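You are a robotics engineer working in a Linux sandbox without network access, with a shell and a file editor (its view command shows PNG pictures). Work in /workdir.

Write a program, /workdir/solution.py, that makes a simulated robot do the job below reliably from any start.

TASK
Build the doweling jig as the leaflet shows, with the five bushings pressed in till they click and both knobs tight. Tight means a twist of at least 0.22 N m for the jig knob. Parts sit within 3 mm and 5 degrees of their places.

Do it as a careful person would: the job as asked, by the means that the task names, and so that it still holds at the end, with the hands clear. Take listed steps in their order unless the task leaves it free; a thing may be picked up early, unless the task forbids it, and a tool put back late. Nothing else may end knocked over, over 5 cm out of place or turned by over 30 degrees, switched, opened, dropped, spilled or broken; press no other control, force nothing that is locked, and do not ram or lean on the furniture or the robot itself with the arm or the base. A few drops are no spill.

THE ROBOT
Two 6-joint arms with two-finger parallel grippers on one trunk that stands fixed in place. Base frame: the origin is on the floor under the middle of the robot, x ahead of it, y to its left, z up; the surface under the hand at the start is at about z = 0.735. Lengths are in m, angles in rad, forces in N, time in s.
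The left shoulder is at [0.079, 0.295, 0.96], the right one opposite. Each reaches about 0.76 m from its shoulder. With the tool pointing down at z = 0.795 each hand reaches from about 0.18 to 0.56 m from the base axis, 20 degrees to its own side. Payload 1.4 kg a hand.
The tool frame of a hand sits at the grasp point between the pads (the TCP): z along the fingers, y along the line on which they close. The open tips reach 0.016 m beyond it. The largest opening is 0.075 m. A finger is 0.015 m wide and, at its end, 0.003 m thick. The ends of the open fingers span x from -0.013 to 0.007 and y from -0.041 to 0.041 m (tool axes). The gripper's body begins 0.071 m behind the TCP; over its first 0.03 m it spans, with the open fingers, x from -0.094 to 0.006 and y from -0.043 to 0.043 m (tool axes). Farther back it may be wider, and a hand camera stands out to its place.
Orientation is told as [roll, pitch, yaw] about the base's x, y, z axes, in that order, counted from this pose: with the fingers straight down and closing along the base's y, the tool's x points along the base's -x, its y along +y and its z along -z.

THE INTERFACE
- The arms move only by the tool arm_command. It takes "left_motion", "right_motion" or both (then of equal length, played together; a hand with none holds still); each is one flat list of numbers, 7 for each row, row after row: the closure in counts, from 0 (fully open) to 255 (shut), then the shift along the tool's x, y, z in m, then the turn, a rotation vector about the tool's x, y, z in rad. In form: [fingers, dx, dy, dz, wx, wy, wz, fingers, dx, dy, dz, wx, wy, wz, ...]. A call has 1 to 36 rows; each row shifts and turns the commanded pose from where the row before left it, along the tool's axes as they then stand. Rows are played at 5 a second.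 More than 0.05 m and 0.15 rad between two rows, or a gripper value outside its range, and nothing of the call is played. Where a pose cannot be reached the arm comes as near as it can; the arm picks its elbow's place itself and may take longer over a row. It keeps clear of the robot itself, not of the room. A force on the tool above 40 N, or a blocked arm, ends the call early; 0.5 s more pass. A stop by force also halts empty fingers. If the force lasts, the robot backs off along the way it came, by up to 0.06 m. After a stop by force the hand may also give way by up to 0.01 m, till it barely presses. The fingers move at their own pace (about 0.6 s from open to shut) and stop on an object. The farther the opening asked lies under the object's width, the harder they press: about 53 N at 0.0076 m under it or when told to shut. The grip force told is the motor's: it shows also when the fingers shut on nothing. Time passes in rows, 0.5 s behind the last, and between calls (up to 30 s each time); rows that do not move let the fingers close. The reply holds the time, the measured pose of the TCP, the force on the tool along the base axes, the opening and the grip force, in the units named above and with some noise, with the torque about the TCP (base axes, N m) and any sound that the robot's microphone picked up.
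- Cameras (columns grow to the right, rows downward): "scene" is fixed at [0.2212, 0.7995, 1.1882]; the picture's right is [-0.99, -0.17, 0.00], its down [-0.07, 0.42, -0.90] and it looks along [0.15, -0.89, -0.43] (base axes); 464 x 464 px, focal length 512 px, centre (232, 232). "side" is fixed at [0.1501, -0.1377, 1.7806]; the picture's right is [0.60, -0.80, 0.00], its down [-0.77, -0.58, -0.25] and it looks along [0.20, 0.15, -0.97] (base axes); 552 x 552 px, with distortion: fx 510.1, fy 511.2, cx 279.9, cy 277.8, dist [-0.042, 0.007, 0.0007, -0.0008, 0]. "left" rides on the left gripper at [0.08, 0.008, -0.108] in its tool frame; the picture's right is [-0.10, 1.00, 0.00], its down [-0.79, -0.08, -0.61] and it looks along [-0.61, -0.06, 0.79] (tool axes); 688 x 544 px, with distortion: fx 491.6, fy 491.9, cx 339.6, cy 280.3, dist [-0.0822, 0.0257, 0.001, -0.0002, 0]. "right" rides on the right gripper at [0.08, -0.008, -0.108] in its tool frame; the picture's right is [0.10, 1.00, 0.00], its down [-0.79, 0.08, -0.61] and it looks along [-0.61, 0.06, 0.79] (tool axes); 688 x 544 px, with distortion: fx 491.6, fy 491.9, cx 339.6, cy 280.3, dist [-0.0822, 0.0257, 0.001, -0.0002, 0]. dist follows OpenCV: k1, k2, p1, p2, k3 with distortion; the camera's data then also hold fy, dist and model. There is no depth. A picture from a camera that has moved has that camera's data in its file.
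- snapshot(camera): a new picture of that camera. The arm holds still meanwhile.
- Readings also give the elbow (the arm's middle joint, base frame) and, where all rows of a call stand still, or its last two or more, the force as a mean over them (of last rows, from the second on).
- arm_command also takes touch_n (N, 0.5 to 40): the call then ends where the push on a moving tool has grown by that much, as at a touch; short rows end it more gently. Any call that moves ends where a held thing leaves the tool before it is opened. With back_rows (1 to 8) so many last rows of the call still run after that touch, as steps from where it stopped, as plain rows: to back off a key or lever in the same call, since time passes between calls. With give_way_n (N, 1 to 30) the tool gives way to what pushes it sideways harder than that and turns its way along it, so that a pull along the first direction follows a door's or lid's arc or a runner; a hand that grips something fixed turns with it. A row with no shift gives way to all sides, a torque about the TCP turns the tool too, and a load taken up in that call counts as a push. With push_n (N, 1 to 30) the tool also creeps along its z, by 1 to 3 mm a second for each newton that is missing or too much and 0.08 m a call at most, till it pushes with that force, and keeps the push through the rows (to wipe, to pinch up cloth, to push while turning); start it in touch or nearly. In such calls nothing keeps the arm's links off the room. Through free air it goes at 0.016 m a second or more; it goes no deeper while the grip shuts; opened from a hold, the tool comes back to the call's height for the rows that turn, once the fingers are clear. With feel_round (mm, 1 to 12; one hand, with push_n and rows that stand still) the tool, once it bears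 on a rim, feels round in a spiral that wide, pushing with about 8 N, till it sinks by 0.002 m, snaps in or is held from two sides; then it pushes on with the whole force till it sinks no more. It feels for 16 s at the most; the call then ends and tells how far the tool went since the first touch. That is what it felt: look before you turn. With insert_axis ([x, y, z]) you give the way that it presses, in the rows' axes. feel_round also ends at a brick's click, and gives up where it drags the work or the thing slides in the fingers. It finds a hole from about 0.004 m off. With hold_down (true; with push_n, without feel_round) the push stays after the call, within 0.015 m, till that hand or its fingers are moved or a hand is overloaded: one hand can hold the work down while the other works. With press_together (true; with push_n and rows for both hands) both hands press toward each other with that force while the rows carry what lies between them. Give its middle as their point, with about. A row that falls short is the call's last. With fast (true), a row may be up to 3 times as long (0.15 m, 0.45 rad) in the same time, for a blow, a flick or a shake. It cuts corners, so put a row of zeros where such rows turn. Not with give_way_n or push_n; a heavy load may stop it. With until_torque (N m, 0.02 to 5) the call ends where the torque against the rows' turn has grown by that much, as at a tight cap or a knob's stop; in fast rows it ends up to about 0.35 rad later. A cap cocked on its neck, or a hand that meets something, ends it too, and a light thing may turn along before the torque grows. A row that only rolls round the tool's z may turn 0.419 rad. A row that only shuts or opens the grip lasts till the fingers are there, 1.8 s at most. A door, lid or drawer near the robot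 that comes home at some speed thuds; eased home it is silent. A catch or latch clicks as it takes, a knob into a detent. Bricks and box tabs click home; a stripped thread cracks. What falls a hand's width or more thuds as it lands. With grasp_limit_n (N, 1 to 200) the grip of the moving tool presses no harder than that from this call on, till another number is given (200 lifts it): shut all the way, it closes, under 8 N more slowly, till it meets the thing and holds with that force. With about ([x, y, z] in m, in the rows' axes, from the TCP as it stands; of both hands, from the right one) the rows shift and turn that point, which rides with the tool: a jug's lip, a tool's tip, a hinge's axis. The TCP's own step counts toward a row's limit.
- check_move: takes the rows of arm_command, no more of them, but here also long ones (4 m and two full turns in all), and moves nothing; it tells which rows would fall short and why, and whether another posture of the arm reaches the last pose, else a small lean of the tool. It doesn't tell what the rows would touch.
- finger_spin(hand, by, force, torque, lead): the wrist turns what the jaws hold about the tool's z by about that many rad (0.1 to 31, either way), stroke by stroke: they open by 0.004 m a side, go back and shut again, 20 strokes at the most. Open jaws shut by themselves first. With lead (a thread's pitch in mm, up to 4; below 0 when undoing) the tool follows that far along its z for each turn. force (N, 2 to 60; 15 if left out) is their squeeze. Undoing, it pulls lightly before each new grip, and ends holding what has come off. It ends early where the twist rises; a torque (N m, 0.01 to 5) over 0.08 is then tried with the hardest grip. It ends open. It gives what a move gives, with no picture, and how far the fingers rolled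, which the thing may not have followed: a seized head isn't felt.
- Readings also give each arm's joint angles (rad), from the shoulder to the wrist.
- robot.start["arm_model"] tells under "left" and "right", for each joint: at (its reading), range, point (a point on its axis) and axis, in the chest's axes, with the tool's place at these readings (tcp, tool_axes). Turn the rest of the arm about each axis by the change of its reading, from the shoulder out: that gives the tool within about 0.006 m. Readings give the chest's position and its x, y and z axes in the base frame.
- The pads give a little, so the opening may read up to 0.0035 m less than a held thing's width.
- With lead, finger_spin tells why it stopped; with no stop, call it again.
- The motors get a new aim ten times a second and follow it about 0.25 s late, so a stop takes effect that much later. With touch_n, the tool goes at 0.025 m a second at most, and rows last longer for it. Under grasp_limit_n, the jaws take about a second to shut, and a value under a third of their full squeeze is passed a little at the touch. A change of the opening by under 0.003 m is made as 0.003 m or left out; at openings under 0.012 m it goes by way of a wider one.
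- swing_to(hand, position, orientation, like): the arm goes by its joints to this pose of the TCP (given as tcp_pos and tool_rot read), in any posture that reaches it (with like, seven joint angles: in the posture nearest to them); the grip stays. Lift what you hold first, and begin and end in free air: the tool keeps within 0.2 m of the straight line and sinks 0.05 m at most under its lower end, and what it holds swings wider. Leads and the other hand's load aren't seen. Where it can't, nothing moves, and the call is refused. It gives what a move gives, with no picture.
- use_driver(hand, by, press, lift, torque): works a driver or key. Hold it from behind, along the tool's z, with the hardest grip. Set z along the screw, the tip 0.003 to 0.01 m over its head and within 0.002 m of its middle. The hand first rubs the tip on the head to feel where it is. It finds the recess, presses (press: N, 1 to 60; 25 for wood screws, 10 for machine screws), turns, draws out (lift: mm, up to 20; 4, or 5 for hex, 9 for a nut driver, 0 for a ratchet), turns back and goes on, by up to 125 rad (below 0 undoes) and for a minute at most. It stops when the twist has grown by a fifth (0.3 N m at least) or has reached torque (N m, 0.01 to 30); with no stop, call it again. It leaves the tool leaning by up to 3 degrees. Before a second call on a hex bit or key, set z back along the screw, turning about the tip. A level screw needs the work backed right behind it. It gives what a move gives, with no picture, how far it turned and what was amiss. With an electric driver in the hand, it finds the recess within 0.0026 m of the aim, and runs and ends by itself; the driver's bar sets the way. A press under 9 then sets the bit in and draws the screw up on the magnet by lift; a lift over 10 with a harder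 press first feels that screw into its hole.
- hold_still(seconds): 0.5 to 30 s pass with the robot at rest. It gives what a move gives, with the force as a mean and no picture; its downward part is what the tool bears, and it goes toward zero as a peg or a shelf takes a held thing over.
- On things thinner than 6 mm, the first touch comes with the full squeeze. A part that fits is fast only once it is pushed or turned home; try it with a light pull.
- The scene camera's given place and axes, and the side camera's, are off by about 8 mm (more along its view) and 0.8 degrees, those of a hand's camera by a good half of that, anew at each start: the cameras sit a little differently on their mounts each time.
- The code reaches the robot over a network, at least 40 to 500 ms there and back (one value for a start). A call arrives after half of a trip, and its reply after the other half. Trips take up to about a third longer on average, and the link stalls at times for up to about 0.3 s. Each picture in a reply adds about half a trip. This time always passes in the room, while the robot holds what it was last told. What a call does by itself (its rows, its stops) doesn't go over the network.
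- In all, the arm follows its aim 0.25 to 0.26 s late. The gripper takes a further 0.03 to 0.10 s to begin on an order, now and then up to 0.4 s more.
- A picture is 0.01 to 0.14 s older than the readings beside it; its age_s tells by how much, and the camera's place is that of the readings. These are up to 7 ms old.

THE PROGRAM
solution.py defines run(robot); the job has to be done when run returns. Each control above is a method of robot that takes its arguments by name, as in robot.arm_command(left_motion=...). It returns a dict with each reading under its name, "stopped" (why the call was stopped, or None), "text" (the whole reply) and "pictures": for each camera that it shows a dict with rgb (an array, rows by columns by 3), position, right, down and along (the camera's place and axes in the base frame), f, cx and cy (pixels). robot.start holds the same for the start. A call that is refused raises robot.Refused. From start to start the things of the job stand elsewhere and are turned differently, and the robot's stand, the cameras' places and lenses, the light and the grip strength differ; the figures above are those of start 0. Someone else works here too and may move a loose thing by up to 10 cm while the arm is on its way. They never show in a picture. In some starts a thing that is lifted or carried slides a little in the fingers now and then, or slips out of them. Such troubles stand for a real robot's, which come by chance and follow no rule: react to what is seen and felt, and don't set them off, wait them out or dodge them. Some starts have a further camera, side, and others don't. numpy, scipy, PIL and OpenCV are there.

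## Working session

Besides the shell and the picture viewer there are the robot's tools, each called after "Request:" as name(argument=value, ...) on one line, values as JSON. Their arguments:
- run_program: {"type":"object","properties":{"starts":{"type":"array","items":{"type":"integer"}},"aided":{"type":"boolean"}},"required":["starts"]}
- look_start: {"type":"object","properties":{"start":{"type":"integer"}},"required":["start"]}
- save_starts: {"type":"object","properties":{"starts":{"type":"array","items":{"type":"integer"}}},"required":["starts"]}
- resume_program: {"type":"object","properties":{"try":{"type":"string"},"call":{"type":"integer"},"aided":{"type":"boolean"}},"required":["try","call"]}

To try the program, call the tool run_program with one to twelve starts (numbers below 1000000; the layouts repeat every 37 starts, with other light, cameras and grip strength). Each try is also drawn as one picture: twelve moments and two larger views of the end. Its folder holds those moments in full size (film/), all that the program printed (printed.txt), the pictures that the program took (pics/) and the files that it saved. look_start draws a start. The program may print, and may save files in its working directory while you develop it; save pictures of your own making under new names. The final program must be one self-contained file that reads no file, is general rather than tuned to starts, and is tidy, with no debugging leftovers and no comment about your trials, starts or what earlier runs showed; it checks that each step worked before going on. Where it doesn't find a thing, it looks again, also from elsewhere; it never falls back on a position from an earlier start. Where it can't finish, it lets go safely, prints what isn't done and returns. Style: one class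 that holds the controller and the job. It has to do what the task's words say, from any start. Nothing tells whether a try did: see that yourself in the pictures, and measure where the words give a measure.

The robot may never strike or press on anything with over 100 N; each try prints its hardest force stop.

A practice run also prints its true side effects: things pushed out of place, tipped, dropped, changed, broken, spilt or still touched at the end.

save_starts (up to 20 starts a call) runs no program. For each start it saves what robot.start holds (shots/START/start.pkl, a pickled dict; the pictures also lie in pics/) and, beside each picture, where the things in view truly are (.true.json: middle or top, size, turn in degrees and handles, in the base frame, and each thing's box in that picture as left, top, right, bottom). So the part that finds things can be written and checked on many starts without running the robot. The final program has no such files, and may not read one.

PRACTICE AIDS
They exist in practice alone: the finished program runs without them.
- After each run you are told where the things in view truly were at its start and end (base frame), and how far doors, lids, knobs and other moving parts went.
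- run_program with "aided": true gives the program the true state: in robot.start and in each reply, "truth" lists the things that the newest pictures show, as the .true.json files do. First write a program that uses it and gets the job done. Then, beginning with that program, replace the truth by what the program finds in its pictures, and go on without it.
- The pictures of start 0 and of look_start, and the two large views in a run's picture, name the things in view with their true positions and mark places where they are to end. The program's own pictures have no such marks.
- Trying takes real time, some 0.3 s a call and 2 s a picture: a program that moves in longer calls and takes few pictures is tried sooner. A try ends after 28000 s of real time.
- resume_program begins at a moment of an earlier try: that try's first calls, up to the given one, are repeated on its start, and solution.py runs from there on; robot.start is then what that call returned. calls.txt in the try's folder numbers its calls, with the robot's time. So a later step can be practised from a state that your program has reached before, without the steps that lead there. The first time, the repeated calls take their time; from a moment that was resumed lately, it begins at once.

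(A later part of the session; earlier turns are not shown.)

```bash
cd /workdir; ls; ls dev tmp runs | head -150; wc -l dev/*.py; cat mk.sh
```

```text
__pycache__
dev
mk.sh
mont.py
pics
runs
shots
solution.py
start0
tmp
dev:
a_geom.py
b_shapes.py
base.py
c_parts.py
d_image.py
e1.py
e2.py
e3.py
e_class.py
f_find.py
g_move.py
h_plan.py
i_act.py
j_job.py
lab.py
shapefit.py
vis0.py
x_full.py
x_probe.py
x_servo.py
x_survey.py
x_try.py
z_dev.py

runs:
003_start6
004_start6
005_start43
005_start6
006_start3
007_start0
007_start1
007_start13
007_start17
007_start20
007_start27
007_start29
007_start3
007_start30
007_start35
007_start36
007_start8
008_start1
008_start6
009_start6
010_start14
011_start14
012_start14
013_start14
014_start14
015_start14
016_start14
017_start0
017_start1
017_start14
017_start20

tmp:
T.pkl
a.png
a.txt
b.txt
b1.py
c1.py
c2.py
c3.py
c4.py
c5.py
cal1.py
cal_005_start6.pkl
crop.py
d1.pkl
d2.pkl
data
dev_ctx4
dev_ctx5
ev.py
ev_a_0.pkl
ev_a_1.pkl
ev_all_0.pkl
ev_all_1.pkl
ev_b_0.pkl
ev_b_1.pkl
ev_base_0.pkl
ev_base_1.pkl
ev_c_0.pkl
ev_c_1.pkl
ev_d_0.pkl
ev_d_1.pkl
evf.py
evr.sh
evs.py
evv.py
fing.py
fing2.py
fit.py
fit2.py
lay.py
lay2.py
lead.py
m.png
maps.pkl
mkdata.py
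mont.py
o1
o2
over1.py
r1.pkl
r2.pkl
rel.py
sfm.py
sfm_005_start43.pkl
sfm_005_start6.pkl
surv.py
t.py
t1.py
t10.py
t11.py
t12.py
t13.py
t14.py
t15.py
t2.py
t20.py
t21.py
t22.py
t3.py
t4.py
t5.py
t6.py
t7.py
t8.py
t9.py
tab.py
   163 dev/a_geom.py
   120 dev/b_shapes.py
    72 dev/base.py
   200 dev/c_parts.py
   167 dev/d_image.py
    15 dev/e1.py
    30 dev/e2.py
    31 dev/e3.py
   236 dev/e_class.py
   203 dev/f_find.py
   148 dev/g_move.py
   109 dev/h_plan.py
   331 dev/i_act.py
    94 dev/j_job.py
    72 dev/lab.py
    40 dev/shapefit.py
   102 dev/vis0.py
     6 dev/x_full.py
    16 dev/x_probe.py
    26 dev/x_servo.py
    14 dev/x_survey.py
    53 dev/x_try.py
    99 dev/z_dev.py
  2347 total
#!/bin/bash
# mk.sh [x_name]: core + dev helpers + experiment
cd /workdir; cat dev/[a-m]_*.py dev/z_dev.py dev/$1.py > solution.py; python3 -m py_compile solution.py
```

```bash
cd /workdir; cat dev/a_geom.py dev/b_shapes.py dev/c_parts.py
```

```text
from itertools import product
from types import SimpleNamespace as Record

import cv2
import numpy as np
from scipy.spatial.transform import Rotation

MM = 1e-3
DEG = np.pi / 180
UP = np.array([0.0, 0.0, 1.0])
TABLE = 0.735
HANDS = ("left", "right")
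SIDE = {"left": 1.0, "right": -1.0}

# ---------------------------------------------------------------- poses (4 x 4)


def rot_x(a):
    c, s = np.cos(a), np.sin(a)
    return np.array([[1, 0, 0], [0, c, -s], [0, s, c]])


def rot_y(a):
    c, s = np.cos(a), np.sin(a)
    return np.array([[c, 0, s], [0, 1, 0], [-s, 0, c]])


def rot_z(a):
    c, s = np.cos(a), np.sin(a)
    return np.array([[c, -s, 0], [s, c, 0], [0, 0, 1]])


def rot(vector):
    return cv2.Rodrigues(np.asarray(vector, float))[0]


def rot_vector(matrix):
    return Rotation.from_matrix(matrix).as_rotvec()


def pose(position=(0, 0, 0), axes=np.eye(3)):
    out = np.eye(4)
    out[:3, :3], out[:3, 3] = axes, position
    return out


def inverse(frame):
    return pose(-frame[:3, :3].T @ frame[:3, 3], frame[:3, :3].T)


def place(frame, points):
    return np.asarray(points) @ frame[:3, :3].T + frame[:3, 3]


def local(frame, points):
    return (np.asarray(points) - frame[:3, 3]) @ frame[:3, :3]


def shifted(frame, offset):
    return pose(frame[:3, 3] + offset, frame[:3, :3])


def twisted(frame, twist):
    """The frame shifted by twist[:3] and turned about its own origin by twist[3:]."""
    return pose(frame[:3, 3] + twist[:3], rot(twist[3:]) @ frame[:3, :3])


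def turned(frame, centre, angle):
    """The frame turned about the vertical through a point."""
    return pose(centre, rot_z(angle)) @ shifted(frame, -np.asarray(centre))


def twist_between(a, b):
    return np.r_[b[:3, 3] - a[:3, 3], rot_vector(b[:3, :3] @ a[:3, :3].T)]


def heading(vector):
    return np.arctan2(vector[1], vector[0])


def wrap(angle, period=2 * np.pi):
    return (angle + period / 2) % period - period / 2


def norm(vector):
    return float(np.linalg.norm(vector))


# ---------------------------------------------------------------- the arms

DOWN = np.diag([-1.0, 1.0, -1.0])
LINKS = np.array([[20, 0, 0], [0, 0, 264], [245, 0, 60], [0, 0, -74], [0, 0, 0], [-44, 0, -166.3]]) * MM
JOINT_LOW = np.array([-2.5, -1.535, -1.535, -3.106, -1.535, -2.059])
JOINT_HIGH = np.array([2.5, 2.059, 1.483, -0.035, 1.535, 2.059])
STIFFNESS = np.array([80, 80, 80, 10, 10, 10])
FOREARM, ELBOW_BEND = np.hypot(0.245, 0.06), np.arctan2(0.245, 0.06)


def shoulder(hand):
    return np.array([0.06, 0.3 * SIDE[hand], 0.96])


def chain(hand, joints, trunk=np.eye(4)):
    """The tool's pose, and a point on and the direction of each joint's axis."""
    at, axes, points, directions = place(trunk, shoulder(hand)), trunk[:3, :3], [], []
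    for turn, axis, angle, link in zip((rot_z, rot_y, rot_y, rot_y, rot_x, rot_z), (2, 1, 1, 1, 0, 2), joints, LINKS):
        axes = axes @ turn(angle)
        points.append(at)
        directions.append(axes[:, axis])
        at = at + axes @ link
    return pose(at, axes @ DOWN), np.array(points), np.array(directions)


def solve_joints(hand, tools):
    """Elbow-up joint angles for one or many tool poses; past its reach the arm is stretched out."""
    axes = tools[..., :3, :3] @ DOWN
    x, y, z = np.moveaxis(tools[..., :3, 3] - axes @ LINKS[5] - shoulder(hand), -1, 0)
    swing = np.arctan2(y, x)
    cos, sin = np.cos(swing)[..., None], np.sin(swing)[..., None]
    ahead, aside = cos * axes[..., 0, :] + sin * axes[..., 1, :], cos * axes[..., 1, :] - sin * axes[..., 0, :]
    pitch = np.arctan2(ahead[..., 2], axes[..., 2, 2])
    out, up, upper = np.hypot(x, y) - LINKS[0, 0] - LINKS[3, 2] * np.sin(pitch), z - LINKS[3, 2] * np.cos(pitch), LINKS[1, 2]
    bend = np.arccos(np.clip((out**2 + up**2 - upper**2 - FOREARM**2) / (2 * upper * FOREARM), -1, 1))
    lift = np.arctan2(out, up) - np.arctan2(FOREARM * np.sin(bend), upper + FOREARM * np.cos(bend))
    elbow = bend - ELBOW_BEND
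    return np.stack([swing, lift, elbow, pitch - lift - elbow, np.arcsin(np.clip(-aside[..., 2], -1, 1)),
                     np.arctan2(aside[..., 0], aside[..., 1])], -1)


def joint_margin(joints):
    """How far (rad) each posture is from a joint's end or a stretched elbow."""
    return np.minimum(np.minimum(joints - JOINT_LOW, JOINT_HIGH - joints).min(-1), 0.5 * (joints[..., 2] + ELBOW_BEND - 0.25))


# An arm's calibration: 6 joint zero errors, the camera's shift and turn on its mount, 5 gains for the sag
# of the joints under the arm's weight, the play that the 6 joints have taken up, and the trunk's shift and lean.
MOUNT, PLAY, TRUNK = slice(6, 12), slice(17, 23), slice(23, 29)
JOINT_PLAY = np.array([0.15, 0.08, 0.1, 0.2, 0.2, 0.25]) * DEG
CALIBRATION_MEAN = np.r_[np.zeros(12), np.array([0.04, 0.2, 0.25, 0.25, 0.3]) * DEG, np.zeros(12)]
CALIBRATION_SPREAD = np.r_[np.full(6, 2.2 * DEG), np.full(3, 5.5 * MM), np.full(3, 0.45 * DEG),
                           np.array([0.03, 0.1, 0.1, 0.2, 0.2]) * DEG, JOINT_PLAY,
                           np.full(3, 0.8 * MM), np.full(3, 0.15 * DEG)]
SHARED_SPREAD = np.r_[np.zeros(TRUNK.start + 2), 3 * MM, 1.2 * DEG, 1.2 * DEG, 0]
CHEST = pose((0, 0, 0.96))


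def error_basis(hand, joints):
    """The matrix that turns a calibration into the joints' errors in this posture."""
    tool, points, directions = chain(hand, joints)
    weights = ((points[1] + points[2]) / 2, 11.8), ((points[2] + points[3]) / 2, 9.8), (points[3], 4.4), \
        (points[4], 3.9), (place(tool, (-0.044, 0, -0.11)), 6.9)
    load = [sum(w * ((at[0] - points[j, 0]) * directions[j, 1] - (at[1] - points[j, 1]) * directions[j, 0])
                for at, w in weights[j - 1:]) for j in (1, 3, 4)]
    basis = np.eye(6, TRUNK.stop) + np.eye(6, TRUNK.stop, PLAY.start)
    basis[[1, 3, 4, 3, 4], 12 + np.arange(5)] = load[0], np.tanh(load[1] / 0.1), np.tanh(load[2] / 0.1), *load[1:]
    return basis


def screws(at, axes):
    """Shifts along and turns about these axes through a point, as motions (v, w) of the base frame."""
    return np.block([[axes, np.cross(at, axes.T).T], [np.zeros((3, 3)), axes]])


# ---------------------------------------------------------------- shapes (given in mm)


def block(length, width, bottom, top):
    return Record(kind="block", low=np.array([-length / 2, -width / 2, bottom]) * MM,
                  high=np.array([length / 2, width / 2, top]) * MM)


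def drum(diameter, bottom, top, x=0, y=0, rims=(True, True), lobes=0):
    return Record(kind="drum", at=np.array([x, y]) * MM, radius=diameter / 2 * MM, bottom=bottom * MM, top=top * MM,
                  rims=rims, lobes=lobes * MM)


def ring(diameter, z, x=0, y=0, facing=1):
    return Record(kind="ring", at=np.array([x, y]) * MM, radius=diameter / 2 * MM, z=z * MM, facing=facing)


def outline(shape, eye, step):
    """Points and tangents of the edges of a shape that face the eye, all in the shape's frame."""
    points, tangents = [], []

    def line(a, b):
        count = max(2, int(norm(b - a) / step))
        points.append(a + (np.arange(count)[:, None] + 0.5) / count * (b - a))
        tangents.append(np.tile((b - a) / norm(b - a), (count, 1)))

    for solid in shape:
        if solid.kind == "block":
            ends = np.array([solid.low, solid.high])
            faces = np.array([eye < solid.low, eye > solid.high])
            for a, b, c in (0, 1, 2), (1, 2, 0), (2, 0, 1):
                for i, j in np.ndindex(2, 2):
                    if faces[i, b] or faces[j, c]:
                        edge = ends.copy()
                        edge[:, b], edge[:, c] = ends[i, b], ends[j, c]
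                        line(*edge)
            continue
        angle = np.linspace(0, 2 * np.pi, max(12, int(7 * solid.radius / step)), endpoint=False)
        out, along = np.c_[np.cos(angle), np.sin(angle), 0 * angle], np.c_[-np.sin(angle), np.cos(angle), 0 * angle]
        if solid.kind == "ring":
            if (eye[2] - solid.z) * solid.facing > 0.2 * norm(eye - (*solid.at, solid.z)):
                points.append(out * solid.radius + (*solid.at, solid.z))
                tangents.append(along)
            continue
        radius = solid.radius + solid.lobes * np.cos(5 * angle)[:, None]
        along = along * radius - out * 5 * solid.lobes * np.sin(5 * angle)[:, None]
        rim, along = out * radius + (*solid.at, 0), along / np.linalg.norm(along, axis=1, keepdims=True)
        wall = (eye[0] - rim[:, 0]) * along[:, 1] > (eye[1] - rim[:, 1]) * along[:, 0]
        for z, cap, drawn in zip((solid.bottom, solid.top), (eye[2] < solid.bottom, eye[2] > solid.top), solid.rims):
            if drawn:
                points.append(rim[wall | cap] + z * UP)
                tangents.append(along[wall | cap])
        away = eye[:2] - solid.at
        if not solid.lobes and norm(away) > 0.25 * abs(eye[2] - solid.top) + solid.radius:
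            for a in heading(away) + np.array([-1, 1]) * np.arccos(solid.radius / norm(away)):
                foot = solid.at + solid.radius * np.array([np.cos(a), np.sin(a)])
                line(np.r_[foot, solid.bottom], np.r_[foot, solid.top])
    return np.vstack(points), np.vstack(tangents)


def edges_from(shape, eye, step):
    """The part of the outline that the shape itself does not hide, evenly spaced as the eye sees it."""
    points, tangents = outline(shape, eye, step)
    kept = np.flatnonzero(~crossed(shape, points, eye))
    sights = (points[kept] - eye) / np.linalg.norm(points[kept] - eye, axis=1, keepdims=True)
    crowd = np.exp((sights @ sights.T - 1) / (0.45 * step / norm(eye))**2).sum(1)
    kept = kept[np.diff(np.floor(np.cumsum(np.minimum(1.2 / crowd, 1))), prepend=0) > 0]
    return points[kept], tangents[kept]


def corners_of(solid):
    """Points whose hull is a block or a drum."""
    if solid.kind == "block":
        return np.array(list(product(*zip(solid.low, solid.high))))
    angle = np.arange(20) * np.pi / 10
    rim = solid.at + (solid.radius + solid.lobes * np.cos(5 * angle))[:, None] * np.c_[np.cos(angle), np.sin(angle)]
    return np.c_[np.tile(rim, (2, 1)), np.repeat((solid.bottom, solid.top), len(rim))]


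def crossed(shape, points, eye, grow=-0.4 * MM):
    """Which of the lines of sight from these points to the eye pass through the shape."""
    sight = eye - points
    sight[abs(sight) < 1e-9] = 1e-9
    hit = np.zeros(len(points), bool)
    for solid in shape:
        if solid.kind == "block":
            a, b = (solid.low - grow - points) / sight, (solid.high + grow - points) / sight
            enter, leave = np.minimum(a, b).max(1), np.maximum(a, b).min(1)
        elif solid.kind == "drum":
            a, b = (solid.bottom - grow - points[:, 2]) / sight[:, 2], (solid.top + grow - points[:, 2]) / sight[:, 2]
            off, flat = points[:, :2] - solid.at, sight[:, :2]
            square = (flat**2).sum(1)
            middle = -(off * flat).sum(1) / square
            radius = solid.radius + grow
            if solid.lobes:
                where = off + flat * b[:, None]
                radius = radius + solid.lobes * np.cos(5 * np.arctan2(where[:, 1], where[:, 0]))
            half = np.sqrt(np.maximum(middle**2 - ((off**2).sum(1) - radius**2) / square, 0))
            enter, leave = np.maximum(np.minimum(a, b), middle - half), np.minimum(np.maximum(a, b), middle + half)
        else:
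            continue
        hit |= np.minimum(leave, 1) > np.maximum(enter, 0) + 1e-7
    return hit


def distance_to(shape, points):
    """Distance from each point to the shape (negative inside)."""
    best = np.full(len(points), np.inf)
    for solid in shape:
        if solid.kind == "block":
            gap = np.maximum(solid.low - points, points - solid.high)
        elif solid.kind == "drum":
            gap = np.c_[np.hypot(*(points[:, :2] - solid.at).T) - solid.radius - solid.lobes,
                        np.maximum(solid.bottom - points[:, 2], points[:, 2] - solid.top)]
        else:
            continue
        best = np.minimum(best, np.linalg.norm(np.maximum(gap, 0), axis=1) + np.minimum(gap.max(1), 0))
    return best


# ---------------------------------------------------------------- the jig and the gripper

BED_TOP, BAR_TOP, STUD_TOP, STUD_X, STUD_Y = 32, 92, 109, 110, -7.5
HEAD, SHANK = 10, 16
PEGS = (-55, 28.5), (55, 28.5), (-70, -1.5), (-70, -27.5)


def bushing(head, shank, bore):
    return [drum(head, 0, HEAD - 0.4), drum(shank, 1.5 - SHANK, 0, rims=(False, True)),
            drum(shank - 1.6, -SHANK, 0.5 - SHANK, rims=(True, False)), ring(bore, HEAD - 0.5), ring(bore, -SHANK, facing=-1)]


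SHAPES = {
    "bed": [block(279.2, 109.1, 4.3, BED_TOP - 0.3)]
    + [drum(7.8, *span, x, STUD_Y) for x in (-STUD_X, STUD_X) for span in ((BED_TOP, BAR_TOP), (BAR_TOP, STUD_TOP))]
    + [drum(8, BED_TOP, BED_TOP + 10, x, y, rims=(True, False)) for x, y in PEGS],
    "holder": [block(124, 84, 0, 26)],
    "leaflet": [block(100, 450, 0, 305)],
    "bar": [block(259.8, 37.9, 0, 19.9)] + [ring(d, 20, x) for x, d in
                                      ((-110, 9.1), (-62, 11.4), (-33, 14.4), (0, 17.4), (33, 14.4), (62, 11.4), (110, 9.1))],
    "fence": [block(169.7, 19.8, 0, 31.9)],
    "stop": [block(47.8, 21.8, 0, 27.8)],
    "spacer": [drum(29.9, 0, 39.9), ring(8.9, 39.9), ring(8.9, 0, facing=-1)],
    "washer": [drum(25.9, 0, 8), ring(8.7, 8), ring(8.7, 0, facing=-1)],
    "knob": [drum(35.2, 13.3, 25.6, lobes=2.75), drum(21.5, 0, 13.3)],
    "small bushing": bushing(16.9, 10.8, 6.2),
    "medium bushing": bushing(19.9, 13.8, 8.2),
    "large bushing": bushing(22.9, 16.8, 10.2),
}

RADIUS = {kind: np.linalg.norm(outline(shape, UP, 0.005)[0], axis=1).max() for kind, shape in SHAPES.items()}


def rest(height=0, tip=0, centre=0, step=360, period=360):
    """A way to lie on the bench, tipped about the own y: its frame, and the turns about the vertical that look different."""
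    return Record(frame=pose((-centre * MM, 0, TABLE + height * MM), rot_y(tip * DEG)), turns=wrap(np.arange(0, period, step), period) * DEG)


def laid_out(way, spot):
    """The frames of a thing that rests this way over a spot (x, y, height above the bench)."""
    return np.array([pose(spot, rot_z(turn)) @ way.frame for turn in way.turns])


HEADS = {"small bushing": 17, "medium bushing": 20, "large bushing": 23}
LYING = {kind: rest(0.491 * head, 79, -3, 15) for kind, head in HEADS.items()}
# The ways in which each kind can rest, the usual one first.
RESTS = {
    "holder": [rest(step=4, period=180)],
    "bar": [rest(step=15, period=180)],
    "fence": [rest(step=15, period=180)],
    "stop": [rest(step=12, period=180)],
    "spacer": [rest()],
    "washer": [rest()],
    "knob": [rest(step=12, period=72)],
    "small bushing": [LYING["small bushing"], rest(SHANK)],
    "medium bushing": [LYING["medium bushing"], rest(SHANK)],
    "large bushing": [rest(SHANK), LYING["large bushing"]],
}
FOOTPRINTS = {"bar": (0.262, 0.04), "holder": (0.126, 0.086), "fence": (0.172, 0.026)}
# The ranges of each kind's lightness, redness and yellowness against the bench.
COLOURS = {
    "bar": (0.1, 0.7, -0.08, 0.1, -0.05, 0.2), "holder": (0, 0.5, -0.05, 0.25, 0.15, 0.45),
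    "fence": (-1.2, -0.25, 0.15, 0.45, 0.1, 0.4), "stop": (-0.9, -0.05, 0.4, 0.8, 0.1, 0.4),
    "spacer": (-0.55, 0.05, 0.17, 0.45, 0.42, 0.9), "washer": (-0.4, 0.7, -0.06, 0.07, -0.06, 0.1),
    "knob": (-1.3, -0.15, -0.05, 0.1, -0.05, 0.13), "small bushing": (-0.8, 0.3, 0.05, 0.33, 0.2, 1.5),
    "medium bushing": (-0.45, 0.6, -0.05, 0.08, -0.05, 0.12), "large bushing": (-1.8, -0.6, -0.08, 0.08, -0.13, 0.06),
}
PLINTH = [block(360, 860, 792, 857)]

# A finger in the tool's frame (mm): for each z, how far its back lies outside of its pad, and the x of its heel.
FINGER_Z = np.array([-56, -50, -30, -13, 0, 5, 10, 16])
FINGER_BACK = np.array([22, 21.74, 13.45, 6.4, 4.09, 3.26, 2.42, 0.38])
FINGER_HEEL = np.array([-70, -64, -45.56, -30.1, -19.8, -15.94, -11.1, -5.35])
FINGER_FRONT, FINGER_TIP = 7, 16
OPEN = 0.075


def finger_corners(width, side):
    y = side * (width / 2 / MM + np.r_[FINGER_BACK, 0 * FINGER_Z, 0 * FINGER_Z])
    return np.c_[np.r_[np.full(2 * len(FINGER_Z), FINGER_FRONT), FINGER_HEEL], y, np.tile(FINGER_Z, 3)] * MM


def finger_edges(width):
    """Points and tangents of the edges of the open fingers that the hand's camera sees."""
    back, heel = np.linspace(13, -48, 30), np.linspace(15, -28, 22)
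    lines = [np.c_[FINGER_FRONT + 0 * back, np.interp(back, FINGER_Z, FINGER_BACK), back],
             np.c_[np.interp(heel, FINGER_Z, FINGER_HEEL), np.interp(heel, [-30, -10, 5], [1.58, 0.32, 0]), heel],
             np.linspace((4, 0, FINGER_TIP), (-5, 0, FINGER_TIP), 6)]
    lines = [(line * MM + (0, width / 2, 0)) * (1, side, 1) for line in lines for side in (-1, 1)]
    return np.vstack(lines), np.vstack([np.gradient(line, axis=0) for line in lines])


def gripper_points(width):
    """Points on the hand in the tool's frame, and the room that each of them needs."""
    z = np.array([16, 11, 5, -3, -12, -22, -33, -45, -56])
    back, heel = np.interp(z, FINGER_Z, FINGER_BACK), np.interp(z, FINGER_Z, FINGER_HEEL)
    finger = np.vstack([np.c_[FINGER_FRONT + share * (heel - FINGER_FRONT), width / 2 / MM + out * back, z]
                        for share, out in ((0, 0), (0, 1), (0.33, 0.8), (0.67, 0.6), (1, 0.2))])
    finger = np.vstack([finger, [(x, width / 2 / MM + out, -63) for x in (-94, -78) for out in (4, 22)]])
    palm = [(x, y, -71) for x in np.linspace(-82, 7, 6) for y in np.linspace(-43, 43, 6)]
    sides = [(x, y, -95) for x in (-82, -38, 7) for y in (-43, 43)] + [(-82, 0, -112), (20, 0, -122), (45, 0, -122)]
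    camera = [(x, y, z) for x, z in ((70, -115), (90, -101), (104, -120), (85, -134)) for y in (-20, 0, 20)]
    wrist = [(-44 + r * np.cos(a), r * np.sin(a), z) for a in np.arange(8) * np.pi / 4 for r, z in ((30, -135), (80, -195))]
    groups = finger, finger * (1, -1, 1), palm, sides, camera, wrist
    slack = 2 * [np.interp(finger[:, 2], (-56, -12, 16), (7, 3, 1.5))] + [np.full(len(group), 10) for group in groups[2:]]
    return np.vstack(groups) * MM, np.concatenate(slack) * MM


def grips(width, height, pad, floor, turns=(0, 180), leans=range(-50, 36, 5), offsets=(0,), rolls=(0,), least=-3):
    """Ways to hold a part (mm and degrees), as the tool's pose in the part's frame: the pad's point (x, z) lies
    at this height on the part's axis, or higher if the fingertips would be below the floor. A block may be taken with
    the hand rolled about its length; it then tips into line with the pads as they close. In a good grip the
    opening reads at least so much less than the width."""
    hold, take, cost = [], [], []
    for turn, lean, offset, roll in product(turns, leans, offsets, rolls):
        axes = rot_z(turn * DEG) @ rot_y(lean * DEG) @ DOWN
        at = (offset, 0, height) - axes @ (pad[0], 0, pad[1])
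        at[2] = max(at[2], floor - min(axes[2] @ (x, 0, FINGER_TIP) for x in (FINGER_FRONT, FINGER_HEEL[-1])))
        middle = pose((0, 0, height * MM))
        hold.append(pose(at * MM, axes))
        take.append(middle @ pose(axes=rot_x(roll * DEG)) @ inverse(middle) @ hold[-1])
        cost.append((offset / 40)**2 + abs(roll) / 8)
    return Record(width=np.full(len(hold), width * MM), least=np.full(len(hold), least * MM),
                  hold=np.array(hold), take=np.array(take), cost=np.array(cost))


def lying_grips(kind, head):
    """For a bushing on its side: square across the head, as deep as the bench allows, or, only to move it,
    askew or from end to end."""
    lying = shifted(LYING[kind].frame, (-LYING[kind].frame[0, 3], 0, 0))
    square = grips(head, 5, (0.5, 11.5), -9, np.add.outer((0, 180), range(-30, 31, 10)).ravel(), range(-130, 131, 5), least=0.5)
    tools = lying @ square.hold
    tips = np.array([(x, side * (head / 2 + GAP / MM + 1), FINGER_TIP) for x in (FINGER_FRONT, FINGER_HEEL[-1]) for side in (-1, 1)])
    back = np.maximum(TABLE + MM - tools[:, 2, 3] - (tools[:, 2, :3] @ tips.T * MM).min(1), 0) / np.maximum(-tools[:, 2, 2], 0.01)
    square.hold[:, :3, 3] -= back[:, None] * square.hold[:, :3, 2]
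    square.take, square.cost = square.hold, 3 * abs(tools[:, 2, 1]) + back / (2 * MM)
    sets = [Record(**{name: values[back < 2.3 * MM] for name, values in vars(square).items()})]
    for width, x, turns in (head + 3, 5, (15, 30, 150, 165)), (28, -3, (60, 75, 90, 105, 120)):
        loose = grips(width, 5, (0.5, 12), 1.5, np.r_[turns, np.add(turns, 180)])
        loose.hold = loose.take = inverse(lying) @ pose((x * MM, 0, TABLE)) @ loose.hold
        loose.cost += 1
        sets.append(loose)
    return Record(**{name: np.concatenate([getattr(one, name) for one in sets]) for name in vars(loose)})


GAP, LET_GO, HOVER = 4 * MM, 3 * MM, 45 * MM
DEAR, DETOUR = 4.0, 1.5
ALL_ROUND, ROLLS = range(0, 360, 15), (0, -6, 6, -12, 12, -18, 18, -25, 25)
GRIPS = {
    "stop": grips(22, 19, (-2, 7), 8, rolls=ROLLS),
    "fence": grips(20, 22, (-2, 6), 9, offsets=(0, -20, 20, -40, 40), rolls=ROLLS),
    "bar": grips(38, 11, (-2, 8), 2.5, offsets=(0, -16, 16, -47, 47)),
    "spacer": grips(30, 27, (-2, 6), 12, ALL_ROUND),
    "washer": grips(26, 4, (0.5, 12), 1.5, ALL_ROUND),
    "knob": grips(38, 20, (-1, 8), 8, range(18, 360, 36)),
    **{kind: grips(head, 5, (0.5, 10), -9, ALL_ROUND) for kind, head in HEADS.items()},
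}
KNOB_HOLDS = grips(38, 20, (-1, 8), 8, (0,), range(-40, 31, 10)).hold
PITCH, TIGHT, ARC_STEP = 1.25 * MM, 0.45, 6 * DEG
LYING_GRIPS = {kind: lying_grips(kind, head) for kind, head in HEADS.items()}


def grips_for(part):
    return (GRIPS if part.frame[2, 2] > 0.7 else LYING_GRIPS)[part.kind]


def facing(spot, yaws, leans):
    """Poses of the tool at a spot, for all these turns and leans (degrees)."""
    return np.array([pose(spot, rot_z(yaw * DEG) @ rot_y(lean * DEG) @ DOWN) for yaw, lean in product(yaws, leans)])


def new_seat(kind, x, y, z, entry, turns=ALL_ROUND):
    """A part's place in the bed's frame (mm), its equally good turns, and from how far above it is guided."""
    return Record(kind=kind, frames=np.array([pose(np.array([x, y, z]) * MM, rot_z(turn * DEG)) for turn in turns]),
                  entry=entry * MM, part=None, done=False)


def seats():
    """The places of the parts, in the order of the leaflet."""
    ends = -STUD_X, STUD_X
    return [new_seat("stop", -70, -14.5, BED_TOP, 14, (90, 270)), new_seat("fence", 0, 28.5, BED_TOP, 14, (0, 180)),
            *(new_seat("spacer", x, STUD_Y, BED_TOP, STUD_TOP - BED_TOP) for x in ends),
            new_seat("bar", 0, STUD_Y, BAR_TOP - 20, STUD_TOP - BAR_TOP + 20, (0, 180)),
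            *(new_seat(size + " bushing", x, STUD_Y, BAR_TOP, SHANK) for size, x in
              (("small", -62), ("medium", -33), ("large", 0), ("medium", 33), ("small", 62))),
            *(new_seat("washer", x, STUD_Y, BAR_TOP, STUD_TOP - BAR_TOP) for x in ends),
            *(new_seat("knob", x, STUD_Y, BAR_TOP + 8, STUD_TOP - BAR_TOP - 8, range(0, 360, 12)) for x in ends)]


# Where the hands go to look over the bench: x, y, z, lean and turn.
LOOKOUTS = {
    "left": ((0.35, 0.33, 1.01, -0.35, -1.3), (0.4, 0.31, 0.98, 0.15, -1.3), (0.36, 0.19, 1.03, -0.3, -1.3),
             (0.36, 0.09, 1.01, -0.15, -1.2), (0.46, 0.08, 0.97, -0.25, 0.1), (0.45, 0.16, 0.99, 0.3, 1.6)),
    "right": ((0.42, -0.39, 0.98, -0.25, 1.3), (0.44, -0.29, 0.98, -0.15, 1.4), (0.42, -0.16, 1.0, 0.25, -1.6),
              (0.46, -0.27, 0.97, -0.05, -1.6), (0.39, -0.41, 0.97, 0.05, -1.7), (0.39, -0.39, 0.99, 0.25, -1.9)),
}
MIDDLE = np.array([0.46, -0.14, TABLE])
SURE, LIKELY = 0.55, 0.42
```

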